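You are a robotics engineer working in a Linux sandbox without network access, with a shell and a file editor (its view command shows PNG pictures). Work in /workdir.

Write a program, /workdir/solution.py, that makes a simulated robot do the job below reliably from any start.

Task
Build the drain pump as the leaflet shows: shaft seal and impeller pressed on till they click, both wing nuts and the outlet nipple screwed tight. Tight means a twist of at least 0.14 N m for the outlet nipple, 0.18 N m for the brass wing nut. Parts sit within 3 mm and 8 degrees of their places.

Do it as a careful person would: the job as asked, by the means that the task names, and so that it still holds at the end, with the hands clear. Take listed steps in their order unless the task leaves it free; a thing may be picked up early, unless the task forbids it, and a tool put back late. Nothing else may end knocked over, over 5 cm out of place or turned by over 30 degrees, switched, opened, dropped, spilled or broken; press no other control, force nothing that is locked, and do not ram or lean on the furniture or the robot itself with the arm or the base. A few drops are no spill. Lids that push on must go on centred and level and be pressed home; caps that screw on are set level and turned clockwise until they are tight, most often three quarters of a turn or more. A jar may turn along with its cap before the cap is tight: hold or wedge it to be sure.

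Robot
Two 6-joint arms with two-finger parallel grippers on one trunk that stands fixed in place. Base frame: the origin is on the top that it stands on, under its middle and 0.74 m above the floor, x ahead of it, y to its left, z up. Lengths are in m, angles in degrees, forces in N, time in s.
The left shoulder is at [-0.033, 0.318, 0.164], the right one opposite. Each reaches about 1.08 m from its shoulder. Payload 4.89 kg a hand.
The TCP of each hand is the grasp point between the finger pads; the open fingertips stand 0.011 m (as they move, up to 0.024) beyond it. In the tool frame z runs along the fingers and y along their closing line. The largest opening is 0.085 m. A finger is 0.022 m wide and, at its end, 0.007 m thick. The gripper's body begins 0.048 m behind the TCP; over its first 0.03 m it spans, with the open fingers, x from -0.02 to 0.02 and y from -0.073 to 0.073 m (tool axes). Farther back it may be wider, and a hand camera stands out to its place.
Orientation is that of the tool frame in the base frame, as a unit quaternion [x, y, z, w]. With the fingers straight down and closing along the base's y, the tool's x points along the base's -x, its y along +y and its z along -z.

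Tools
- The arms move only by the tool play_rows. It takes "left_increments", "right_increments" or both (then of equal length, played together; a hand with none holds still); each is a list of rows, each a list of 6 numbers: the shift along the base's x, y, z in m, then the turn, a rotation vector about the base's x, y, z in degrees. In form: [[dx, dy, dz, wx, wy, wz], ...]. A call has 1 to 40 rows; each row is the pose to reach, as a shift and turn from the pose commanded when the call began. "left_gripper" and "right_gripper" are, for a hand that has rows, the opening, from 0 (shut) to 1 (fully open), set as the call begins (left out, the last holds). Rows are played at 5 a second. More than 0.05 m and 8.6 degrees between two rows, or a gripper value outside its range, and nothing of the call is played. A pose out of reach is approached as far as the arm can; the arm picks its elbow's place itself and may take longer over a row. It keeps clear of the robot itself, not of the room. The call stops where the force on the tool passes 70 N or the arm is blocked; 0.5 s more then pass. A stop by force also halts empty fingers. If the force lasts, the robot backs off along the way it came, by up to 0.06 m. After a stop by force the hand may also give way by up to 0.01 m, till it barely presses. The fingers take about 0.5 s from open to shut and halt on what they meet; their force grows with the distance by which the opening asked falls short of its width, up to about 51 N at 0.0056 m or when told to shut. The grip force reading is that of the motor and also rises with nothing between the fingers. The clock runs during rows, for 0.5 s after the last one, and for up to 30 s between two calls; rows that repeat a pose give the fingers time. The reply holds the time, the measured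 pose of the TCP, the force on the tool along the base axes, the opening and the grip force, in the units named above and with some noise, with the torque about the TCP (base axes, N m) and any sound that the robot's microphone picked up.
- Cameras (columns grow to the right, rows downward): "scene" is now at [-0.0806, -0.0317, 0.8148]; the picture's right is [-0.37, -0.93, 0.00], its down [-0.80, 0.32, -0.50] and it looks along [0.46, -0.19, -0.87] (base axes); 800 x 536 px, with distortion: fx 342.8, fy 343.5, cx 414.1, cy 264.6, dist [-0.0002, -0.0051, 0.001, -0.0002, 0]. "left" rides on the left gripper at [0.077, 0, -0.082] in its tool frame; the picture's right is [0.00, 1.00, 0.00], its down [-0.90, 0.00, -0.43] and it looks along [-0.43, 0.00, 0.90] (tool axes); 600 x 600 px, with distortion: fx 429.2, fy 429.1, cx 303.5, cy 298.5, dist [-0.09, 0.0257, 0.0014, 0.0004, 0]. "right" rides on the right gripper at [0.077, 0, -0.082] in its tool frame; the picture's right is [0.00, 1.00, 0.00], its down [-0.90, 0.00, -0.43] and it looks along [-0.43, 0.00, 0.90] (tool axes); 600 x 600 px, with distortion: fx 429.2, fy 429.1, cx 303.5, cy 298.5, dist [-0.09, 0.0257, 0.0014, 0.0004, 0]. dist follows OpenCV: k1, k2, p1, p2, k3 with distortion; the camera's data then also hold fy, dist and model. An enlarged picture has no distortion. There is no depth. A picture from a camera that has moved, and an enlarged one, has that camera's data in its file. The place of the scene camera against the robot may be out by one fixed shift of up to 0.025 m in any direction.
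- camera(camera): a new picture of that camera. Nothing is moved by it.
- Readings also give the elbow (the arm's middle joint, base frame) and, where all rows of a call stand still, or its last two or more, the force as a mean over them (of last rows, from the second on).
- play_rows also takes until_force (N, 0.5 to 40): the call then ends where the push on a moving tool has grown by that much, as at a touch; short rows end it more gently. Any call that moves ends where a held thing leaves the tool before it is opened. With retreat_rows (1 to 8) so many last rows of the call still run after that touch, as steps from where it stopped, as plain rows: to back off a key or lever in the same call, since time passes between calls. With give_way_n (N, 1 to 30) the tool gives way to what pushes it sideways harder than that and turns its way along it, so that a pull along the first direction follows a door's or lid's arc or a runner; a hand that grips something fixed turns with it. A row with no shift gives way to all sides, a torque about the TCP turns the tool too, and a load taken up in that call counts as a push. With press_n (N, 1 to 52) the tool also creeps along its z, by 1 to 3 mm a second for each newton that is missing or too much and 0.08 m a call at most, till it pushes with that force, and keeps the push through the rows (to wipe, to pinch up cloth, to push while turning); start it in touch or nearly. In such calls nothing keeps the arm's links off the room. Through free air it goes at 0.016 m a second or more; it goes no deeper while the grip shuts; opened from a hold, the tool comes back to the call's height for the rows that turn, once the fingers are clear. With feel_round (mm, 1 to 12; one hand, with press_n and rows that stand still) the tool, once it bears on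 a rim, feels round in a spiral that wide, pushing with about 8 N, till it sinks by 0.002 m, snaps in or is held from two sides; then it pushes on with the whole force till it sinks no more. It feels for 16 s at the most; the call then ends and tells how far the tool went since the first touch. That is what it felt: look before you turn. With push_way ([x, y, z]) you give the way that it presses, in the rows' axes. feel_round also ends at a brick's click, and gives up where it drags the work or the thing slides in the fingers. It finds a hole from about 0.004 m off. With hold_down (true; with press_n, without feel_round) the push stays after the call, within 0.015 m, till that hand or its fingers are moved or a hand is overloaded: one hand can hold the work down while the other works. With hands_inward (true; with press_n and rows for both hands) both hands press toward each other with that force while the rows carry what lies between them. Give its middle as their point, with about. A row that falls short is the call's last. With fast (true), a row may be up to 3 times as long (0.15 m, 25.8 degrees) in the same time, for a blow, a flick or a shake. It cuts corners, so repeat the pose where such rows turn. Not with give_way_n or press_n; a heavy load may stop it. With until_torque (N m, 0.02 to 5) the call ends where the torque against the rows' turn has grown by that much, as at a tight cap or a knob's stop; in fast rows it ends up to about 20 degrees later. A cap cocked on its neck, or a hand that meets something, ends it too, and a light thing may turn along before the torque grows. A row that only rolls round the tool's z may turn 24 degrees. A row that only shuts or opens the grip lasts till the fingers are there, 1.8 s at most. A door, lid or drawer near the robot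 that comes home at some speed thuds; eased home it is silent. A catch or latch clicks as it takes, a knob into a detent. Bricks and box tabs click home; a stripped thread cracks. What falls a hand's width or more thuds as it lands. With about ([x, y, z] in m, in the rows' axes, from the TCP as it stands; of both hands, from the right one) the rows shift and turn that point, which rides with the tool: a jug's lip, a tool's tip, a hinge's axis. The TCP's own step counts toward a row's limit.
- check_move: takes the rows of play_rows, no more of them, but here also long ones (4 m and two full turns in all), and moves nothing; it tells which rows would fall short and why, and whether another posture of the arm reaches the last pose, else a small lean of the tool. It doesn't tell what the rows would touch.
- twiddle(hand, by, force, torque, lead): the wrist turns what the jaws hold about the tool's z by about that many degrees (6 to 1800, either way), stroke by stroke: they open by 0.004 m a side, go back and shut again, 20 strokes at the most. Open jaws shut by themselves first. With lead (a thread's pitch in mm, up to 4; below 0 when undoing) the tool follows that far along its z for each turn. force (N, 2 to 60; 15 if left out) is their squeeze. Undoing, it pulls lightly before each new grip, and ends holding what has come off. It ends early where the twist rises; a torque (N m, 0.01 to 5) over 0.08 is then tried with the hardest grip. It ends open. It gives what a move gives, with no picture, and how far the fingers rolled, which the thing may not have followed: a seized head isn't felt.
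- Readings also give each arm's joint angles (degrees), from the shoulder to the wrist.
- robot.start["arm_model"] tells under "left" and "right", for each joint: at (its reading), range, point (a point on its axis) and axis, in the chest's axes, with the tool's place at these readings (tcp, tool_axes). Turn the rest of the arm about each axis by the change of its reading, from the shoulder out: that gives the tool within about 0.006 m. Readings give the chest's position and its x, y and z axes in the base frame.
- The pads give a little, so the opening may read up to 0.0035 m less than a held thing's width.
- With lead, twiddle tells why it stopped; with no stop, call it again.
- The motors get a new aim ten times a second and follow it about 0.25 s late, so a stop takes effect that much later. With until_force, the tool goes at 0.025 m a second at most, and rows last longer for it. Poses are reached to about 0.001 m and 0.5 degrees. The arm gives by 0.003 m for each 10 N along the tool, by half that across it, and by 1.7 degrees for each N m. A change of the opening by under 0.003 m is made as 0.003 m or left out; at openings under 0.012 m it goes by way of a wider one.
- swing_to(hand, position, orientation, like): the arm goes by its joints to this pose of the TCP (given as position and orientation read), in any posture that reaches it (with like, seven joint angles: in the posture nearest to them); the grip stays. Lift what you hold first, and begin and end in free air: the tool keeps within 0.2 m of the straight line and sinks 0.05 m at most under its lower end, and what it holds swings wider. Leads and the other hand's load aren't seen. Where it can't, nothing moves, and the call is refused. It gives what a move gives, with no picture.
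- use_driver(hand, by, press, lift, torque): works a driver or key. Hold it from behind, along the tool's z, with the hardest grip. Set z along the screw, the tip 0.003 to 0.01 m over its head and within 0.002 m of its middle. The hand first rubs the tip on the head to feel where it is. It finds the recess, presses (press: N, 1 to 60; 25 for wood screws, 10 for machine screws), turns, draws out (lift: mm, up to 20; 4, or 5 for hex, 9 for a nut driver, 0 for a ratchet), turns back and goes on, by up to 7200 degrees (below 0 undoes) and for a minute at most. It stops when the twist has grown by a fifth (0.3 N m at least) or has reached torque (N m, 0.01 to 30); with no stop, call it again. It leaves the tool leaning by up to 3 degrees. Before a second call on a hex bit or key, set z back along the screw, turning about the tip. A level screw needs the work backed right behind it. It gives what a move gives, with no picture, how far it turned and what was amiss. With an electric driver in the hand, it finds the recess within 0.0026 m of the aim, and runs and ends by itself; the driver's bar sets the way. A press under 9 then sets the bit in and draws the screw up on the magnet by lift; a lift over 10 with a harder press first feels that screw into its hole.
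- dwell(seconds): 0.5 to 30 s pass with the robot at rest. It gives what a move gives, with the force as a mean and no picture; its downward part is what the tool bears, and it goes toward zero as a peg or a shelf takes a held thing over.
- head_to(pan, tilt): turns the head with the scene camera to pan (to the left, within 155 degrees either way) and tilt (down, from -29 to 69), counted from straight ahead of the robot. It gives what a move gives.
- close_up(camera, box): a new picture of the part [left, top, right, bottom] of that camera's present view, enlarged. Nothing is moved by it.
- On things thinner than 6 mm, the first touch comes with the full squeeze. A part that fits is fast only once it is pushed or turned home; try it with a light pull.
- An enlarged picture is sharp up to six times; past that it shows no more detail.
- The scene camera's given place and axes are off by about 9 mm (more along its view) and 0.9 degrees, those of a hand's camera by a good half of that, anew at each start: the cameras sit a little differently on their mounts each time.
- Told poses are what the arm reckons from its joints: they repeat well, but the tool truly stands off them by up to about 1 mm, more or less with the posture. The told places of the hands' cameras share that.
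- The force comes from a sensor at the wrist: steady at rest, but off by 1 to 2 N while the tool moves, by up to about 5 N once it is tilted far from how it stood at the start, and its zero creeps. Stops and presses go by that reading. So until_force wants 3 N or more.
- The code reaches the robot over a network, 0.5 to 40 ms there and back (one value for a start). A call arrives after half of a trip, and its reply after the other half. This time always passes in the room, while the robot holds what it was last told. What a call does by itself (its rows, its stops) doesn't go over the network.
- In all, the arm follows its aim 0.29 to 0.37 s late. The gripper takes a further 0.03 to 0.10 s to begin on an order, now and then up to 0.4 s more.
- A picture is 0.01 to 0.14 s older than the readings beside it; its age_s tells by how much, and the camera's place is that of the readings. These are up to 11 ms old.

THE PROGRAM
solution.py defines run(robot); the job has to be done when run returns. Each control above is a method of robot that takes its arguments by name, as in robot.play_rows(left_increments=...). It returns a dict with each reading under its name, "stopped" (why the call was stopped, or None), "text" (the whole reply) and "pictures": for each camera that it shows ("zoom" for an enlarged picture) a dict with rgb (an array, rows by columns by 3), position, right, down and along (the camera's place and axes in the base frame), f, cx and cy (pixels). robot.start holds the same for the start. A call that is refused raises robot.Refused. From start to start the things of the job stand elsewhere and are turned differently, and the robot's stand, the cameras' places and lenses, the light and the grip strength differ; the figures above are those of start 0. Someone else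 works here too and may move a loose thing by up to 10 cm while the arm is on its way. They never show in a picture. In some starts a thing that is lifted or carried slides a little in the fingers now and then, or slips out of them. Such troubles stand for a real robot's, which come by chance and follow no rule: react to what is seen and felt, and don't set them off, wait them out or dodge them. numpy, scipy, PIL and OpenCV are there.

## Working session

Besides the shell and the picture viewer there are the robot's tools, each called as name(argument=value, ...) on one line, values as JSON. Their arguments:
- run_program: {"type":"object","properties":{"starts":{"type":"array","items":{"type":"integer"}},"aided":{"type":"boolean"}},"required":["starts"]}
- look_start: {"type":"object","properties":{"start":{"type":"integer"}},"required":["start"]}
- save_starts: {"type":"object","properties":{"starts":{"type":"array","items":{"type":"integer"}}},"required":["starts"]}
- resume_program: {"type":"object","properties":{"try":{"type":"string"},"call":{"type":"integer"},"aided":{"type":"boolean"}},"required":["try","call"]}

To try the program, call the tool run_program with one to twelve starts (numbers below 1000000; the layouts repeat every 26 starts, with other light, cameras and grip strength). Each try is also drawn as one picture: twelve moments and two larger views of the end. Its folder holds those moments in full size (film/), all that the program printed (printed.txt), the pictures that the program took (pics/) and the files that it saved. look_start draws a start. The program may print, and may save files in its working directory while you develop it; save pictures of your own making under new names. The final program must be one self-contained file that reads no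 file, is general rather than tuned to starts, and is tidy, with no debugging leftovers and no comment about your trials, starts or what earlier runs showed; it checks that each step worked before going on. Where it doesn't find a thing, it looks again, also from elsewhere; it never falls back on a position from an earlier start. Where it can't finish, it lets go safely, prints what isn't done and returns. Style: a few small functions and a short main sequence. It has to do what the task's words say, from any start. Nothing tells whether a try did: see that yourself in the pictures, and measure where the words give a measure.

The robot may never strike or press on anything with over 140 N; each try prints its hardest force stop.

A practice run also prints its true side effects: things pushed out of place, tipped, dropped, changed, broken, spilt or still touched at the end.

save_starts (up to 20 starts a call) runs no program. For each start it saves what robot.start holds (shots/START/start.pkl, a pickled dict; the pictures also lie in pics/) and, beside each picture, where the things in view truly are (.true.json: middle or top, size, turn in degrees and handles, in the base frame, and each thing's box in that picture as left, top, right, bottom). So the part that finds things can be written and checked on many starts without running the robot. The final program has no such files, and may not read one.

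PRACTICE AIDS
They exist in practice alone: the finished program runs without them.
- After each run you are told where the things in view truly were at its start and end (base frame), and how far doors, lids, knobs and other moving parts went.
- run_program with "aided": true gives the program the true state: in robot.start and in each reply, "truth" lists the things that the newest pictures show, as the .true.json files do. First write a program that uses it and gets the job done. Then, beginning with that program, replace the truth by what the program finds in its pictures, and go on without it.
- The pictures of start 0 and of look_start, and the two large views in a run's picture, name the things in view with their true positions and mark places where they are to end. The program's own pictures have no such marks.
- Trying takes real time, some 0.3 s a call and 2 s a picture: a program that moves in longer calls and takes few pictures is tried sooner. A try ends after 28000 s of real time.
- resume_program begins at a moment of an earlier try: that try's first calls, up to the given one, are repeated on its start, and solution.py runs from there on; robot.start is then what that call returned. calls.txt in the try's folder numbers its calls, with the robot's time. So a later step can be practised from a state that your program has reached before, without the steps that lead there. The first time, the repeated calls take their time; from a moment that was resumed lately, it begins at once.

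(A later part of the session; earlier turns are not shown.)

View /workdir/v/m1.png

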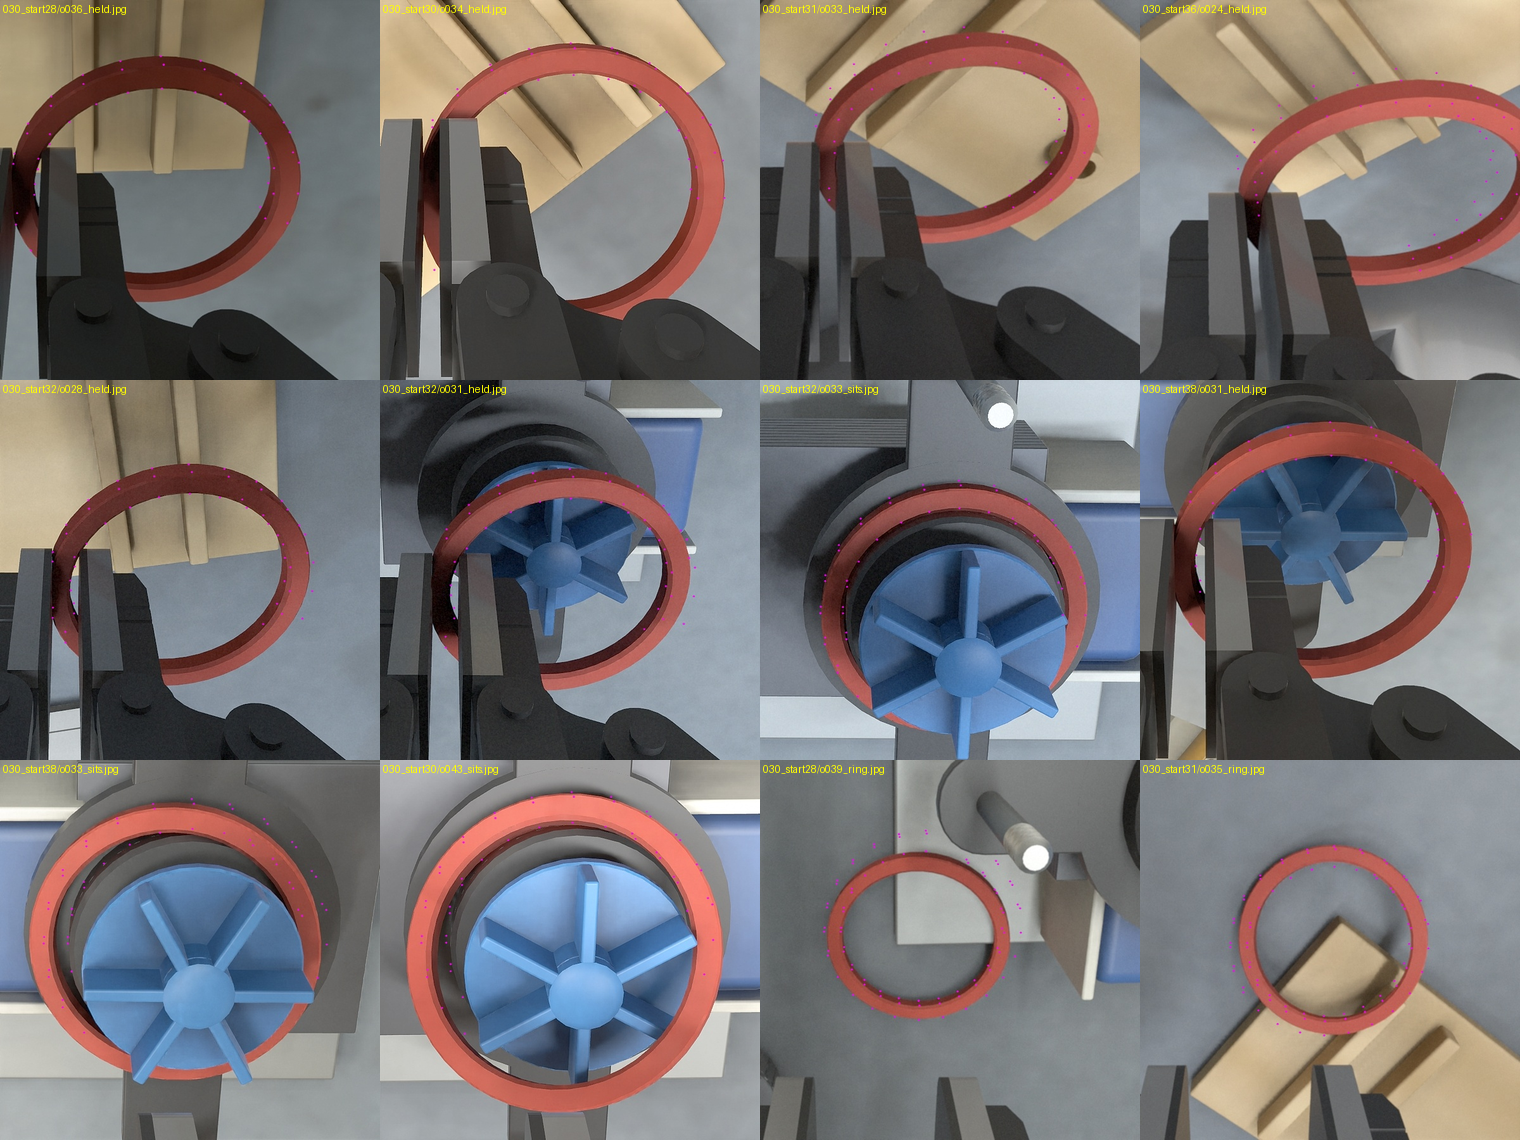

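```bash
cd /workdir; wc -l src/*.py; cat src/a_geo.py src/b_shapes.py
```

```text
   88 src/a_geo.py
  207 src/b_shapes.py
  221 src/c_see.py
   78 src/d_kin.py
   86 src/e_arm.py
  219 src/f_plan.py
  127 src/g_find.py
  286 src/h_hand.py
  336 src/i_build.py
   22 src/x_dbg.py
   79 src/x_exp.py
   86 src/y.py
   34 src/z.py
 1869 total
"""Builds the drain pump from its leaflet: seal, impeller, ring, housing, wing nuts, ball, nipple."""
import copy
import itertools
import re
from typing import NamedTuple

import cv2
import numpy as np
from scipy.linalg import block_diag
from scipy.ndimage import gaussian_filter1d
from scipy.optimize import least_squares
from scipy.sparse.csgraph import dijkstra
from scipy.spatial import ConvexHull
from scipy.spatial.distance import cdist
from scipy.spatial.transform import Rotation

MM = 0.001
UP = np.array([0.0, 0.0, 1.0])
inv = np.linalg.inv
norm = np.linalg.norm


class Trouble(Exception):
    """A step did not go as it should."""


# ---------------------------------------------------------------- poses (4 x 4 matrices)

def frame(shift=(0, 0, 0), turn=(0, 0, 0)):
    """The pose with this shift (m) and this rotation vector (degrees)."""
    pose = np.eye(4)
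    pose[:3, :3] = Rotation.from_rotvec(turn, degrees=True).as_matrix()
    pose[:3, 3] = shift
    return pose


def rise(height):
    return frame((0, 0, height))


def spin(degrees):
    return frame(turn=(0, 0, degrees))


def carry(pose, points):
    return points @ pose[:3, :3].T + pose[:3, 3]


def heading(pose):
    return np.degrees(np.arctan2(pose[1, 0], pose[0, 0]))


def lean(pose):
    return np.degrees(np.arccos(np.clip(pose[2, 2], -1, 1)))


def upright(pose):
    return frame(pose[:3, 3], (0, 0, heading(pose)))


def apart(a, b):
    """The distance between two poses, seen from above."""
    return norm(a[:2, 3] - b[:2, 3])


def difference(start, goal):
    """The row (shift and rotation vector in base axes) that leads from one pose to others."""
    turn = Rotation.from_matrix(goal[..., :3, :3] @ start[:3, :3].T).as_rotvec(degrees=True)
    return np.concatenate([goal[..., :3, 3] - start[:3, 3], turn], -1)


def alike(pose, others, distance, degrees):
    step = difference(pose, others)
    return (norm(step[..., :3], axis=-1) < distance) & (norm(step[..., 3:], axis=-1) < degrees)


def displaced(pose, row):
    moved = frame(turn=row[3:]) @ pose
    moved[:3, 3] = pose[:3, 3] + row[:3]
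    return moved


def dot(a, b):
    return (a * b).sum(-1)


DOWN = frame(turn=(180, 0, 0))

# ---------------------------------------------------------------- shapes of the things

def post(r, z0, z1, x=0, y=0):
    return x, y, 0, 0, r, z0, z1


def block(x0, x1, y0, y1, z0, z1):
    return (x0 + x1) / 2, (y0 + y1) / 2, (x1 - x0) / 2, (y1 - y0) / 2, 0, z0, z1


def rim(r, z, x=0, y=0, arc=(0, 360)):
    """Points on a level circle, each with its tangent."""
    count = int(np.clip(2 * r, 16, 48) * (arc[1] - arc[0]) / 360)
    a = np.radians(np.linspace(*arc, count, endpoint=False))
    return np.c_[x + r * np.cos(a), y + r * np.sin(a), z + 0 * a, -np.sin(a), np.cos(a), 0 * a]


def line(*corners):
    """Points on a chain of straight edges, each with its tangent."""
    parts = []
    for a, b in zip(np.array(corners[:-1], float), np.array(corners[1:], float)):
        points = np.linspace(a, b, int(np.clip(norm(b - a) / 2, 3, 14)) + 2)[1:-1]
        parts.append(np.c_[points, 0 * points + (b - a) / norm(b - a)])
    return np.vstack(parts)


def rectangle(x0, x1, y0, y1, z):
    return line((x0, y0, z), (x1, y0, z), (x1, y1, z), (x0, y1, z), (x0, y0, z))


def on_panel(x, up):
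    """A point of the leaflet's slanted sheet."""
    return x, 0.47 * up - 95, 0.89 * up


def hidden(solids, points, eye):
    """Which points have one of the upright solids between them and the eye."""
    x, y, half_x, half_y, r, z0, z1 = solids.T
    way, skin = ((eye - points) / norm(eye - points, axis=1, keepdims=True) + 1e-9)[:, None], 0.4 * MM
    offset = points[:, None] - np.c_[x, y, (z0 + z1) / 2]
    half = np.c_[half_x + r, half_y + r, (z1 - z0) / 2] - skin
    ends = np.stack([(-half - offset) / way, (half - offset) / way])
    near, far = np.maximum(ends.min(0).max(2), 0), ends.max(0).min(2)
    way, offset = way[..., :2], offset[..., :2]
    middle = -dot(offset, way) / dot(way, way)
    chord = np.sqrt(np.maximum(middle ** 2 - (dot(offset, offset) - (r - skin) ** 2) / dot(way, way), 0))
    chord[:, r == 0] = np.inf
    return (np.minimum(far, middle + chord) > np.maximum(near, middle - chord)).any(1)


class Shape:
    """Edges, round walls and solids of a thing, or its radius as a ball, in mm from the middle of its foot."""

    def __init__(self, edges=(), walls=(), solids=(), ball=0):
        self.ball = ball * MM
        self.edges = np.vstack([np.zeros((0, 6)), *edges]) * [MM, MM, MM, 1, 1, 1]
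        self.walls = np.reshape(walls, (-1, 7)) * MM
        self.solids = np.reshape(solids, (-1, 7)) * MM

    @property
    def radius(self):
        return norm(self.edges[:, :2], axis=1).max()

    def plus(self, other, place):
        """This shape with another one that stands on it, unturned, at a place."""
        x, y, z = place
        both = Shape()
        both.edges = np.vstack([self.edges, other.edges + (x, y, z, 0, 0, 0)])
        both.walls = np.vstack([self.walls, other.walls + (x, y, 0, 0, 0, z, z)])
        both.solids = np.vstack([self.solids, other.solids + (x, y, 0, 0, 0, z, z)])
        return both

    def outline(self, eye):
        """The edge points and tangents that an eye at this place of the shape's frame sees."""
        if self.ball:
            axes = np.linalg.svd([eye - self.ball * UP])[2][[1, 2, 0]]
            return (self.edges[:, :3] - self.ball * UP) @ axes + self.ball * UP, self.edges[:, 3:] @ axes
        edges = [self.edges]
        for x, y, _, _, r, z0, z1 in self.walls:
            bearing = np.arctan2(eye[1] - y, eye[0] - x)
            spread = np.arccos(min(r / np.hypot(eye[0] - x, eye[1] - y), 1))
            for a in (bearing - spread, bearing + spread):
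                edges.append([(x + r * np.cos(a), y + r * np.sin(a), z, 0, 0, 1) for z in np.linspace(z0, z1, 10)[1:-1]])
        edges = np.vstack(edges)
        edges = edges[~hidden(self.solids, edges[:, :3], eye)]
        return edges[:, :3], edges[:, 3:]


SIDES = (-1, 1)
STUD, OUTLET = 52.4, -56.5
MOTOR = Shape(
    [rim(2.1, 93.7), rim(23.7, 74.2), rim(11.4, 74.2), rim(23.7, 65.4), rectangle(-70, 70, -55, 55, 6),
     line((32, -22, 49.4), (32, 45, 49.4), (-32, 45, 49.4), (-32, -22, 49.4))]
    + [rim(33.2, z, arc=arc) for z in (59.6, 65.4) for arc in ((20, 160), (200, 340))]
    + [rim(2, 111, s * STUD) for s in SIDES]
    + [rim(11, 65.4, s * STUD, arc=(90 - 90 * s - 90, 90 - 90 * s + 90)) for s in SIDES]
    + [line((s * 32, t * 11, 65.4), (s * STUD, t * 11, 65.4)) for s in SIDES for t in SIDES]
    + [line((s * 21.1, -24, 55.5), (s * 21.1, -52.4, 55.5), (s * 24.2, -52.4, 55.5), (s * 24.2, -24, 55.5))
       for s in SIDES],
    [post(2.95, 75, 93), post(2.9, 66, 99, -STUD), post(2.9, 66, 99, STUD)],
    [block(-70, 70, -55, 55, 0, 6), block(-32, 32, -22, 45, 6, 49.4), block(-24.2, 24.2, -52.4, -22, 6, 55.5),
     post(25, 49, 60), post(33.2, 59.6, 65.4), block(-62, 62, -11, 11, 59.6, 65.4), post(23.7, 65.4, 74.2),
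     post(2.9, 74, 93.7), post(2.9, 65, 111, -STUD), post(2.9, 65, 111, STUD)])
SEAL = Shape([rim(10, 0)] + [rim(r, 12) for r in (10, 7.58, 4.97, 3.46)], [post(10, 0, 12)], [post(10, 0, 12)])
IMPELLER = Shape(
    [rim(21.2, 0), rim(21.2, 2.7), rim(6.55, 13.15)]
    + [line(*carry(spin(a), np.array([(7, s * 1.2, 12.9), (20.9, s * 1.2, 12.9)])))
       for a in range(0, 360, 60) for s in SIDES],
    [], [post(21.2, 0, 2.7), post(6.55, 0, 13.15)])
RING = Shape([rim(r, z)[::2] for r in (24.2, 29.15) for z in (0.8, 4.4)], [],
             [post(2.5, 0, 4.4, x, y) for x, y in rim(26.7, 0)[::2, :2]])
HOUSING = Shape(
    [rim(29.4, 0), rim(29.4, 31.2), rim(15.1, 57.5), rim(10.85, 57.5),
     rim(12.5, 42, y=OUTLET), rim(9.05, 42, y=OUTLET), rim(16.2, 31.2, y=OUTLET)]
    + [rim(r, z, s * STUD) for r, z in ((8.15, 0), (8.15, 31.2), (3.3, 31.2)) for s in SIDES],
    [post(29.4, 2, 31), post(14.5, 32, 50), post(12.5, 4, 28, y=OUTLET)] + [post(8.15, 2, 31, s * STUD) for s in SIDES],
    [post(29.4, 0, 31.2), post(14.5, 31, 57.5), post(12.5, 0, 42, y=OUTLET), post(16.2, 29, 31.2, y=OUTLET),
     block(-46, 46, -1, 1, 0, 27.6), block(-10, 10, -47, -23, 2, 22)] + [post(8.15, 0, 31.2, s * STUD) for s in SIDES])
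NUT = Shape(
    [rim(7.35, 0), rim(3.47, 10), rim(7.35, 10, arc=(20, 160)), rim(7.35, 10, arc=(200, 340))]
    + [line((s * 6, t * 1.4, 10), (s * 10.2, t * 1.4, 18.1), (s * 14.2, t * 1.4, 18.1)) for s in SIDES for t in SIDES],
    [post(7.35, 0, 10)], [post(7.35, 0, 10), block(-15.5, -8.5, -1.4, 1.4, 6, 17), block(8.5, 15.5, -1.4, 1.4, 6, 17)])
BALL = Shape([rim(8, 8)], [], [post(8, 0, 16)], ball=8)
NIPPLE = Shape([rim(16.9, 0), rim(16.8, 13.8), rim(8.19, 39.9), rim(5.94, 39.9)],
               [post(17, 0, 13.8), post(9.3, 17, 35)], [post(16.8, 0, 13.8), post(8.5, 13, 39.5)])
FINISHED = Shape(solids=[post(15.1, 0, 129), post(9.3, 0, 143, y=OUTLET)]
                 + [post(15.5, 0, 121, s * STUD) for s in SIDES]).plus(MOTOR, (0, 0, 0))
BOARD = Shape([rectangle(-110, 30, -40, 40, 9), rim(7.5, 17), rim(4, 17)], [],
              [block(-110, 30, -40, 40, 0, 9), block(-86, -54, -34, 34, 9, 19), post(7.5, 9, 17)])
LEAFLET = Shape(
    [line(on_panel(-x, b), on_panel(x, b)) for x, b in ((210, 0), (203, 94), (203, 182), (203, 268), (210, 297))]
    + [line(on_panel(x, a), on_panel(x, b))
       for x, a, b in ((-210, 0, 297), (-101, 94, 268), (0, 7, 268), (101, 94, 268), (210, 0, 297))],
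    [], [block(-210, 210, on_panel(0, b + 33)[1] - 1, 47 if b else 97, 0.89 * b, 0.89 * (b + 33)) for b in range(0, 297, 33)])
PRINT = np.array([[mark == '.' for mark in row] for row in reversed("""
............................
###########.................
............#......#........
......#.....##.....#........
.......................#....
..###....##.....##.....##...
.####..####...........###...
..###...#####.####..........
........#####...#..#........
.....##............##.....#.
..##............#......#....
..##.....##.....##.....##...
..###....##.....##.....##...
..###....##......###...##...
.................###........
.....##...........#####.....
.....####.........#####.....
.....####.........#####.....
....#####.........#####.....
....######........#####.....""".split())], np.float32)


class Kind(NamedTuple):
    """period: the turn that leaves it as it was (0: round). circles: radius and height (mm) of edges round its axis.
    skin: such a circle on it, where the logarithms of red over green and green over blue lie within tint.
    grain: the pixel (mm) of the search for it. needs: the least score of a match. floor: its usual height."""
    name: str
    shape: Shape
    period: int
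    circles: tuple
    skin: tuple
    tint: tuple
    grain: float
    needs: float
    floor: float = 0.0
    count: int = 1


GREY = (-0.25, 0.25, -0.25, 0.25)
KINDS = {kind.name: kind for kind in (
    Kind('leaflet', LEAFLET, 360, (), (), GREY, 6, 0),
    Kind('board', BOARD, 360, ((7.5, 17), (4, 17)), (20, 9), (0.05, 0.5, 0.1, 0.8), 1.5, 0.52),
    Kind('motor', MOTOR, 360, ((11.4, 74), (23.7, 74), (33.2, 63)), (18, 74), GREY, 2, 0.44),
    Kind('housing', HOUSING, 360, ((10.9, 57), (15.1, 57), (29.4, 31)), (24, 31), GREY, 2, 0.5),
    Kind('impeller', IMPELLER, 60, ((21.2, 2),), (14, 5), (-1.5, -0.15, -1.5, -0.15), 2, 0.45),
    Kind('ring', RING, 0, ((24.3, 2.5), (29.3, 2.5)), (26.8, 4), (0.4, 2, -0.3, 0.5), 2, 0.45, floor=0.019),
    Kind('nipple', NIPPLE, 0, ((5.9, 40), (16.8, 10)), (13, 14), GREY, 1.5, 0.5),
    Kind('ball', BALL, 0, ((8, 8),), (3, 8), (0.3, 1.5, 0.4, 2.5), 2, 0.62),
    Kind('nut', NUT, 180, ((3.5, 10), (7.5, 8)), (7, 8), (-0.05, 0.45, 0.2, 1.8), 1.5, 0.45, count=2),
    Kind('seal', SEAL, 0, ((4.5, 12), (7.6, 12), (10.3, 9)), (7, 12), GREY, 1.2, 0.52))}


class Thing:
    """A thing at a pose that may be off by doubt (m); score tells how well it matched a picture."""

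    def __init__(self, kind, pose, doubt=0.0, score=0.0):
        self.kind, self.name, self.shape = kind, kind.name, kind.shape
        self.pose, self.doubt, self.score = pose, doubt, score

    @property
    def middle(self):
        return carry(self.pose, UP * self.shape.edges[:, 2].mean())

    @property
    def balls(self):
        """Points on its edges, as balls without size."""
        return np.pad(carry(self.pose, self.shape.edges[::4, :3]), ((0, 0), (0, 1)))

    def at(self, pose):
        twin = copy.copy(self)
        twin.pose = pose
        return twin
```

```bash
cd /workdir; cat src/c_see.py src/d_kin.py src/e_arm.py
```

```text
# ---------------------------------------------------------------- measuring in pictures

def fingertips(width):
    """How far the fingertips stand beyond the TCP at this opening."""
    return min(np.sqrt(0.0571 ** 2 - (width / 2 - 0.005) ** 2) - 0.032, 0.024)


def shaded(balls, points, eye):
    """Which points have one of the balls between them and the eye."""
    rays, centres = points - eye, balls[:, :3] - eye
    lengths, onto = dot(rays, rays)[:, None], rays @ centres.T
    part = np.clip(onto / lengths, 0.1, 1)
    return (dot(centres, centres) - 2 * part * onto + part ** 2 * lengths < balls[:, 3] ** 2).any(1)


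class View:
    """An undistorted picture; mount is the small error of its camera's told place (a row)."""

    def __init__(self, picture, mount, balls=np.zeros((0, 4)), tool=None, width=0.0):
        self.rgb, self.f = picture['rgb'], picture['f']
        self.centre = np.array([picture['cx'], picture['cy']])
        axes = np.transpose([picture['right'], picture['down'], picture['along']])
        self.told = frame(picture['position'], Rotation.from_matrix(axes).as_rotvec(degrees=True))
        self.mount, self.balls, self.tool, self.width, self.screens = mount, balls, tool, width, []
        self.fields = {}
        self.tones = np.sqrt(cv2.GaussianBlur(self.rgb.astype(np.float32), (0, 0), 1.0) + 4)

    @property
    def camera(self):
        return self.told @ frame(self.mount[:3], self.mount[3:])

    def project(self, points):
        local = carry(inv(self.camera), points)
        return self.f * local[..., :2] / np.maximum(local[..., 2:], MM) + self.centre

    def shows(self, points):
        """Which points lie in the picture and not behind the robot or one of the screening things."""
        pixels, eye = self.project(points), self.camera[:3, 3]
        inside = ((pixels > 4) & (pixels < np.array(self.rgb.shape[1::-1]) - 5)).all(1)
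        inside &= ~shaded(self.balls, points, eye)
        for thing in self.screens:
            inside &= ~hidden(thing.shape.solids, carry(inv(thing.pose), points), carry(inv(thing.pose), eye))
        if self.tool is None:
            return inside
        gap, tip = self.width / 2 / MM - 1, fingertips(self.width) / MM + 2
        fingers = [block(-x, x, *sorted((s * gap, s * (gap + thick))), -80, tip - back)
                   for x, thick, back in ((13, 11, 0), (15, 22, 22), (21, 45, 40)) for s in SIDES]
        to_tool = inv(self.tool)
        return inside & ~hidden(np.array(fingers) * MM, carry(to_tool, points), (to_tool @ self.camera)[:3, 3])

    def colours(self, points):
        return cv2.remap(self.tones, self.project(points).astype(np.float32), None, cv2.INTER_LINEAR,
                         borderMode=cv2.BORDER_REPLICATE)

    def directions(self, blur):
        if blur not in self.fields:
            self.fields[blur] = directions(self.tones, blur)
        return self.fields[blur]

    def outline(self, thing):
        """A thing's visible edge points: in its own frame, as pixels, and their normals in the picture."""
        points, tangents = thing.shape.outline((inv(thing.pose) @ self.camera)[:3, 3])
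        shown = self.shows(carry(thing.pose, points))
        points, tangents = points[shown], tangents[shown]
        pixels = self.project(carry(thing.pose, points))
        along = self.project(carry(thing.pose, points + 0.1 * MM * tangents)) - pixels
        return points, pixels, along[:, ::-1] * (1, -1) / (norm(along, axis=1, keepdims=True) + 1e-9)

    def edges_near(self, pixels, normals, reach):
        """For each pixel, how far along its normal the likeliest edge lies, and how strong that is."""
        steps = np.linspace(-reach, reach, 41)
        step, profile = steps[1] - steps[0], 0
        for aside in (-2, 0, 2):
            at = (pixels + aside * normals[:, ::-1] * (1, -1))[:, None] + steps[:, None] * normals[:, None]
            profile += cv2.remap(self.tones, at.astype(np.float32), None, cv2.INTER_CUBIC,
                                 borderMode=cv2.BORDER_REPLICATE) / 3
        slope = norm(gaussian_filter1d(profile, max(0.7, 0.7 / step), axis=1, order=1, mode='nearest'), axis=2) / step
        peaks = (slope[:, 1:-1] >= slope[:, :-2]) & (slope[:, 1:-1] > slope[:, 2:])
        best = (peaks * np.sqrt(slope[:, 1:-1]) * np.exp(-(steps[1:-1] / reach) ** 2)).argmax(1)
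        rows = np.arange(len(best))
        a, b, c = (slope[rows, best + k] for k in range(3))
        between = np.clip(0.5 * (a - c) / np.minimum(a - 2 * b + c, -1e-9), -1, 1)
        return steps[best + 1] + step * between, b * peaks[rows, best]


def edge_equations(view, thing, reach):
    """How far (m) the picture's edges lie from the model's, and how that changes with its pose and the mount."""
    points, pixels, normals = view.outline(thing)
    if len(points) < 8:
        return np.zeros(0), np.zeros((0, 12)), np.zeros(0), 1.0
    camera, world = view.camera, carry(thing.pose, points)
    local = carry(inv(camera), world)
    pixel = local[:, 2].mean() / view.f
    offsets, strength = view.edges_near(pixels, normals, max(reach / pixel, 2.5))
    across = np.c_[normals, -dot(normals, local[:, :2]) / local[:, 2]] * (local[:, 2].mean() / local[:, 2:])
    in_base = across @ camera[:3, :3].T
    slopes = np.c_[in_base, np.radians(np.cross(world - thing.pose[:3, 3], in_base)),
                   -across, -np.radians(np.cross(local, across))]
    return offsets * pixel, slopes, np.clip(strength / 0.4, 0, 1) * (strength > 0.08), pixel


STANDING = (0.02, 0.02, 0, 0, 0, 20)
FIXED = (0,) * 6


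def fit(views, thing, reaches, freedom=STANDING, mount_freedom=FIXED, axes=np.eye(3)):
    """Moves a thing (and the views' mount) till its edges match the pictures; gives the share that do.

    freedom is how far it is likely to be off, in shifts and turns along the axes."""
    spread = block_diag(axes * freedom[:3], axes * freedom[3:], np.diag(mount_freedom))
    moved, share = np.zeros(12), 0.0
    for reach in np.array(reaches) * MM:
        equations = [edge_equations(view, thing, reach) for view in views]
        gaps, slopes, weights = (np.concatenate(part) for part in list(zip(*equations))[:3])
        if len(gaps) == 0:
            return 0.0
        scale = max(reach / 3, 0.8 * max(e[3] for e in equations))
        slopes, step = slopes @ spread, np.zeros(12)
        for _ in range(10):
            trust = (weights / (1 + ((gaps - slopes @ step) / scale) ** 2)) ** 2 / (3 * scale) ** 2
            step = np.linalg.solve(slopes.T * trust @ slopes + np.eye(12), slopes.T * trust @ gaps - moved)
        moved += step
        thing.pose = displaced(thing.pose, (spread @ step)[:6])
        views[0].mount += (spread @ step)[6:]
        share = np.mean(weights * (abs(gaps - slopes @ step) < 1.5 * scale))
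    return share


def directions(tones, blur):
    """The edge direction at each pixel as a doubled angle, of length up to 1."""
    tones = cv2.GaussianBlur(tones, (0, 0), blur)
    slope = cv2.Sobel(tones, cv2.CV_32F, 1, 0) + 1j * cv2.Sobel(tones, cv2.CV_32F, 0, 1)
    return (slope ** 2).sum(2) / ((abs(slope) ** 2).sum(2) + 4 / blur ** 2)


def slide(view, thing, reach, turns=(0,), blur=2.0):
    """Shifts a thing over the table, by up to reach, and turns it to where its outline fits the picture best."""
    field, start, best = view.directions(blur), thing.pose, 0.0
    step = 1.25 * blur * norm(thing.middle - view.camera[:3, 3]) / view.f
    grid = np.arange(-int(reach / step), int(reach / step) + 1) * step
    shifts = np.array(list(itertools.product(grid, grid, [0])))
    moves = view.project(thing.middle + shifts) - view.project(thing.middle)
    for turn in turns:
        trial = thing.at(start @ spin(turn))
        _, pixels, normals = view.outline(trial)
        if len(pixels) < 12:
            continue
        at = np.clip(pixels[::2] + moves[:, None] + 0.5, 0, np.array(field.shape[::-1]) - 1).astype(int)
        scores = (field[at[..., 1], at[..., 0]] @ (normals[::2] @ (1, -1j)) ** 2).real / at.shape[1]
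        if scores.max() > best:
            best, thing.pose = scores.max(), frame(shifts[scores.argmax()]) @ trial.pose
    return best


def circle_map(view, kind, ground):
    """How well the circles round a kind's axis match the picture, for each place on a grid of the table."""
    score = 0
    for radius, height in kind.circles:
        field = directions(view.colours(ground + UP * (height * MM + kind.floor)), 0.9)
        span = np.arange(-int(radius / kind.grain) - 1, int(radius / kind.grain) + 2)
        offset = span + 1j * span[:, None]
        weight = np.maximum(1 - abs(abs(offset) - radius / kind.grain), 0)
        kernel = weight / weight.sum() * np.exp(2j * np.angle(offset))
        score += cv2.filter2D(field.real, -1, kernel.real) + cv2.filter2D(field.imag, -1, kernel.imag)
    return score / len(kind.circles)


def print_map(view, light, pose, ground):
    """How well the leaflet's print matches the picture, for each place on a grid in the axes of a pose."""
    match = power = 0
    for row, pattern in enumerate(PRINT - PRINT.mean()):
        pixels = view.project(carry(pose, ground + np.array(on_panel(7, 15 * row + 7)) * MM))
        seen = cv2.remap(light, pixels.astype(np.float32), None, cv2.INTER_LINEAR)
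        match += cv2.filter2D(seen, -1, pattern[None])
        power += cv2.filter2D(seen ** 2, -1, 1 + 0 * pattern[None])
    return match / np.sqrt(PRINT.size * PRINT.var() * (power + 0.3 * PRINT.size))


def leaflet_in(view, guess=None):
    """The leaflet where its print matches a picture best, anywhere or near a guess; None if it doesn't."""
    start, reach, turns = (guess.pose, 6, range(-8, 9, 2)) if guess else (frame(), 45, range(0, 360, 5))
    grain = 0.015 * view.f / norm(start[:3, 3] + 0.13 * UP - view.camera[:3, 3])
    light = view.tones.min(2)
    light = np.clip(cv2.GaussianBlur(light, (0, 0), 0.3 * grain) - cv2.GaussianBlur(light, (0, 0), 2 * grain), -2, 2)
    ground = np.dstack(np.meshgrid(np.arange(-reach - 14, reach + 15), np.arange(-reach, reach + 1), [0])) * 0.015
    scores = np.array([print_map(view, light, start @ spin(turn), ground)[:, 14:-14] for turn in turns])
    turn, *place = np.unravel_index(scores.argmax(), scores.shape)
    leaflet = Thing(KINDS['leaflet'], start @ spin(turns[turn]) @ frame(ground[:, 14:][tuple(place)]), score=scores.max())
    return leaflet if leaflet.score > 0.22 and fit([view], leaflet, (10, 8, 6, 4, 4), (0.02, 0.02, 0, 0, 0, 5)) > 0.3 else None


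def tinted(view, thing):
    """Whether the picture has the thing's colour at its place."""
    radius, height = thing.kind.skin
    spots = np.array([rim(8, 0)[:, :3] * part * radius / 8 + height * UP for part in (0.8, 1, 1.2)]) * MM
    tints = -2 * np.diff(np.log(view.colours(carry(thing.pose, spots))))
    low, high = np.reshape(thing.kind.tint, (2, 2)).T
    return ((low < tints) & (tints < high)).all(2).mean() > (0.7 if thing.kind.tint is GREY else 0.25)


def matches(view, thing, reach, turns=None):
    """Fits a thing that lies within reach, at any turn if none are given; tells whether it is there."""
    kind, pixel = thing.kind, norm(thing.middle - view.camera[:3, 3]) / view.f
    if turns is None:
        turns = np.arange(0, kind.period or 1, min(np.degrees(4 * kind.grain * MM / thing.shape.radius), 10))
    slide(view, thing, reach, turns, blur=max(round(kind.grain * MM / pixel), 1.5))
    share = fit([view], thing, np.array([2, 1.4, 1, 1]) * kind.grain)
    shown = view.shows(carry(thing.pose, thing.shape.edges[:, :3])).mean()
    thing.score = np.sqrt(share * slide(view, thing, 0, blur=1.5) * min(shown / 0.8, 1))
    return thing.score > kind.needs and tinted(view, thing)


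def sightings(view, kind, area):
    """The things of a kind that a picture shows within an area of the table (two corners)."""
    ground = np.dstack(np.meshgrid(*(np.arange(low, high, kind.grain * MM) for low, high in np.transpose(area)), [0]))
    scores = circle_map(view, kind, ground)
    peaks = (scores == cv2.dilate(scores, np.ones((9, 9)))) & (scores > 0.3)
    things = [Thing(kind, frame(place + UP * kind.floor)) for place in ground[peaks][np.argsort(-scores[peaks])[:150]]]
    things = itertools.compress(things, view.shows(np.reshape([thing.middle for thing in things], (-1, 3))))
    things = itertools.islice((thing for thing in things if tinted(view, thing)), 2 + 2 * kind.count)
    return sorted((thing for thing in things if matches(view, thing, 2 * kind.grain * MM)), key=lambda thing: -thing.score)
# ---------------------------------------------------------------- the arms' geometry

UPPER, FORE, OFFSET, WRIST, FLANGE = 0.425, 0.392, 0.134, 0.1, 0.242
LIMITS = np.array([[-168, 168], [-92, 109], [12, 162], [-63, 270], [-167, 167], [-173, 173]])
HANDED = {'left': -1.0, 'right': 1.0}
SHOULDER = {'left': np.array([0.06, 0.42, 0.164]), 'right': np.array([0.06, -0.42, 0.164])}
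FEET = np.array([(0, 0), SHOULDER['left'][:2], SHOULDER['right'][:2]])
CAMERA = np.array([0.077, 0, -0.082])
SIGHT = np.array([-0.43, 0, 0.903])
OPEN = 0.085
NOTHING = np.zeros((0, 4))
MAST = np.vstack([np.linspace((0, 0, 0.1, 0.02), (-0.17, 0, 0.78, 0.02), 30),
                  np.linspace((-0.095, 0, 0.11, 0.022), (0.045, 0, 0.11, 0.022), 8),
                  np.linspace((0, 0, 0, 0.052), (0, 0, 0.08, 0.04), 4)])
FIRST_SHOULDER, FIRST_UPPER, FIRST_ELBOW, FIRST_WRIST, FIRST_PAD = 6, 10, 22, 38, 58


def links(hand, joints):
    """For rows of joint angles: the directions and joints of the arm, and the tool's pose."""
    q, s = np.radians(np.atleast_2d(joints)).T[:, :, None], HANDED[hand]
    out = np.c_[np.cos(q[0]), s * np.sin(q[0]), 0 * q[0]]
    side, pitch = s * np.cross(UP, out), q[1] + q[2] - q[3]
    upper, fore, link, ahead = (np.sin(a) * out + np.cos(a) * UP
                                for a in (q[1], q[1] + q[2], pitch + np.pi / 2, pitch + np.pi))
    z = np.cos(q[4]) * side + np.sin(q[4]) * ahead
    x = np.cos(q[5]) * link + s * np.sin(q[5]) * np.cross(z, link)
    elbow = SHOULDER[hand] + UPPER * upper
    wrist = elbow + FORE * fore
    tool = np.tile(np.eye(4), (len(z), 1, 1))
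    tool[:, :3] = np.stack([-x, -np.cross(z, x), z, wrist + OFFSET * side + WRIST * link + FLANGE * z], 2)
    return side, upper, link, elbow, wrist, tool


def joints_for(hand, tools):
    """The joint angles, elbow up and ahead, for tool poses; NaN where there are none."""
    tools, s = np.reshape(tools, (-1, 4, 4)), HANDED[hand]
    x, z = tools[:, :3, 0], tools[:, :3, 2]
    centre = tools[:, :3, 3] - FLANGE * z - SHOULDER[hand]
    with np.errstate(invalid='ignore'):
        turn = np.arctan2(centre[:, 1], centre[:, 0]) - s * np.arcsin(OFFSET / norm(centre[:, :2], axis=1))
        out = np.c_[np.cos(turn), np.sin(turn), 0 * turn]
        bend = np.arccos(dot(z, s * np.cross(UP, out)))
        pitch = np.arctan2(-dot(z, out), -z[:, 2])
        link = np.cos(pitch)[:, None] * out - np.sin(pitch)[:, None] * UP
        ahead, above = dot(centre - WRIST * link, out), (centre - WRIST * link)[:, 2]
        elbow = np.arccos((ahead ** 2 + above ** 2 - UPPER ** 2 - FORE ** 2) / (2 * UPPER * FORE))
    shoulder = np.arctan2(ahead, above) - np.arctan2(FORE * np.sin(elbow), UPPER + FORE * np.cos(elbow))
    roll = np.arctan2(-s * dot(x, np.cross(z, link)), -dot(x, link))
    joints = np.degrees(np.c_[s * turn, shoulder, elbow, shoulder + elbow - pitch, bend, roll])
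    joints[:, 0] = (joints[:, 0] + 180) % 360 - 180
    joints[~((joints > LIMITS[:, 0]) & (joints < LIMITS[:, 1])).all(1) | (dot(centre, out) < 0.12)] = np.nan
    return joints


def posture(turn, roll, radius, height):
    """Joint angles that hold the fingers straight down at this distance from the arm's foot."""
    joints = joints_for('right', frame((SHOULDER['right'][0] + radius, SHOULDER['right'][1], height)) @ DOWN)[0]
    return np.r_[turn, joints[1:5], roll]


def body(hand, joints, width=OPEN, load=NOTHING):
    """The arm as a chain of balls (x, y, z, radius) for rows of joint angles, and its load (balls in tool axes)."""
    side, _, link, elbow, wrist, tool = links(hand, joints)
    base, flange = SHOULDER[hand] + 0 * side, wrist + OFFSET * side + WRIST * link
    limbs = ((base - 0.155 * UP, base - 0.155 * UP, 0.064, 1), (base - 0.1 * UP, base + 0.02 * UP, 0.06, 5),
             (base + 0.068 * side, base + 0.158 * side, 0.06, 4), (base + 0.138 * side, elbow + 0.138 * side, 0.05, 12),
             (elbow + 0.03 * side, elbow + 0.15 * side, 0.06, 4), (elbow, wrist, 0.04, 12),
             (wrist - 0.013 * side, wrist + 0.127 * side, 0.056, 4), (flange - 0.14 * link, flange, 0.04, 5),
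             (flange, flange + 0.14 * tool[:, :3, 2], 0.044, 5))
    half, tip = width / 2, fingertips(width)
    finger = ((0, 0.044 + 0.22 * width, -0.058, 0.018), (0, half + 0.014, -0.035, 0.018), (0, half + 0.004, tip - 0.024, 0.013),
              (-0.006, half + 0.003, tip - 0.006, 0.006), (0.006, half + 0.003, tip - 0.006, 0.006))
    gripper = np.vstack([(0.055, 0, -0.11, 0.022), (0.082, 0, -0.097, 0.02),
                         *((x, s * y, z, r) for x, y, z, r in finger for s in SIDES), load])
    centres = [np.linspace(a, b, count, axis=1) for a, b, _, count in limbs]
    centres = np.hstack(centres + [gripper[:, :3] @ tool[:, :3, :3].transpose(0, 2, 1) + tool[:, None, :3, 3]])
    radii = np.concatenate([[r] * count for _, _, r, count in limbs] + [gripper[:, 3]])
    return np.dstack([centres, radii + 0 * centres[..., 0]])
# ---------------------------------------------------------------- driving an arm

class Arm:
    def __init__(self, robot, hand):
        self.robot, self.hand, self.reply = robot, hand, robot.start
        self.mount, self.calibrated, self.clicks = np.zeros(6), False, 0
        self.held, self.hold = None, None
        self.first_turn, self.missed = self.joints[0], []

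    def reading(self, name):
        return np.array(self.reply[f'{self.hand}_{name}'])

    @property
    def pose(self):
        return frame(self.reading('position'), Rotation.from_quat(self.reading('orientation')).as_rotvec(degrees=True))

    @property
    def joints(self):
        return np.delete(self.reading('joint angles'), 2)

    @property
    def width(self):
        return float(self.reading('width'))

    @property
    def load(self):
        return NOTHING if self.held is None else self.held.at(self.hold).balls

    @property
    def balls(self):
        return body(self.hand, self.joints, self.width, self.load)[0]

    def play(self, rows, width=None, **options):
        """Plays rows; tells why they were stopped, if they were."""
        options[f'{self.hand}_increments'] = np.asarray(rows, float).tolist()
        if width is not None:
            options[f'{self.hand}_gripper'] = float(np.clip(width / OPEN, 0, 1))
        self.reply = self.robot.play_rows(**options)
        self.clicks += bool(re.search('heard:.*(snap|click)', self.reply['text']))
        if self.held:
            self.held.pose = self.pose @ self.hold
        return self.reply['stopped']

    def grip(self, width):
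        self.play(np.zeros((3, 6)), width)

    def shift(self, row, step=0.02, **options):
        """Goes straight by a shift and turn, in rows of the given length."""
        count = min(int(max(norm(row[:3]) / step, norm(row[3:]) / 7)) + 1, 39)
        return self.play(np.minimum(np.arange(1, count + 2) / count, 1)[:, None] * row, **options)

    def lift(self, height, step=0.02, **options):
        return self.shift(np.array([0, 0, height, 0, 0, 0]), step, **options)

    def line(self, goal, step=0.02, **options):
        return self.shift(difference(self.pose, goal), step, **options)

    def follow(self, path, width=None):
        """Goes through rows of joint angles that lie close together."""
        tools = links(self.hand, path)[-1]
        steps = np.array([difference(a, b) for a, b in zip(tools, tools[1:])])
        effort = np.r_[0, np.cumsum(np.max([norm(steps[:, :3], axis=1) / 0.038, norm(steps[:, 3:], axis=1) / 7,
                                            abs(np.diff(path, axis=0))[:, :3].max(1) / 5], 0))]
        marks = np.linspace(0, effort[-1], int(effort[-1]) + 2)[1:]
        rows = links(self.hand, np.transpose([np.interp([*marks, marks[-1]], effort, angles) for angles in path.T]))[-1]
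        for chunk in np.array_split(rows, len(rows) // 24 + 1):
            if self.play(difference(self.pose, chunk), width):
                raise Trouble(f'the {self.hand} arm was stopped on its way: {self.reply["stopped"]}')

    def expect(self, goal):
        """Checks that the tool got to a pose, and notes it if not."""
        if not alike(self.pose, goal, 0.004, 3):
            self.missed.append(goal)
            raise Trouble(f'the {self.hand} hand did not get where it should')

    def zoom(self, point=None, radius=None):
        """A picture from the hand's camera, enlarged to a radius round a point if one is given."""
        box = np.array([0, 0, 600, 600])
        if point is not None:
            offset = carry(inv(self.pose), point) - CAMERA
            depth = offset @ SIGHT
            pixel = 300 + 429 * np.array([offset[1], offset @ np.cross(SIGHT, (0, 1, 0))]) / depth
            half = np.clip(429 * radius / depth, 55, 300)
            middle = np.clip(pixel, half, 600 - half)
            box = np.r_[middle - half, middle + half]
        return self.robot.close_up(camera=self.hand, box=[int(b) for b in box])['pictures']['zoom']
```

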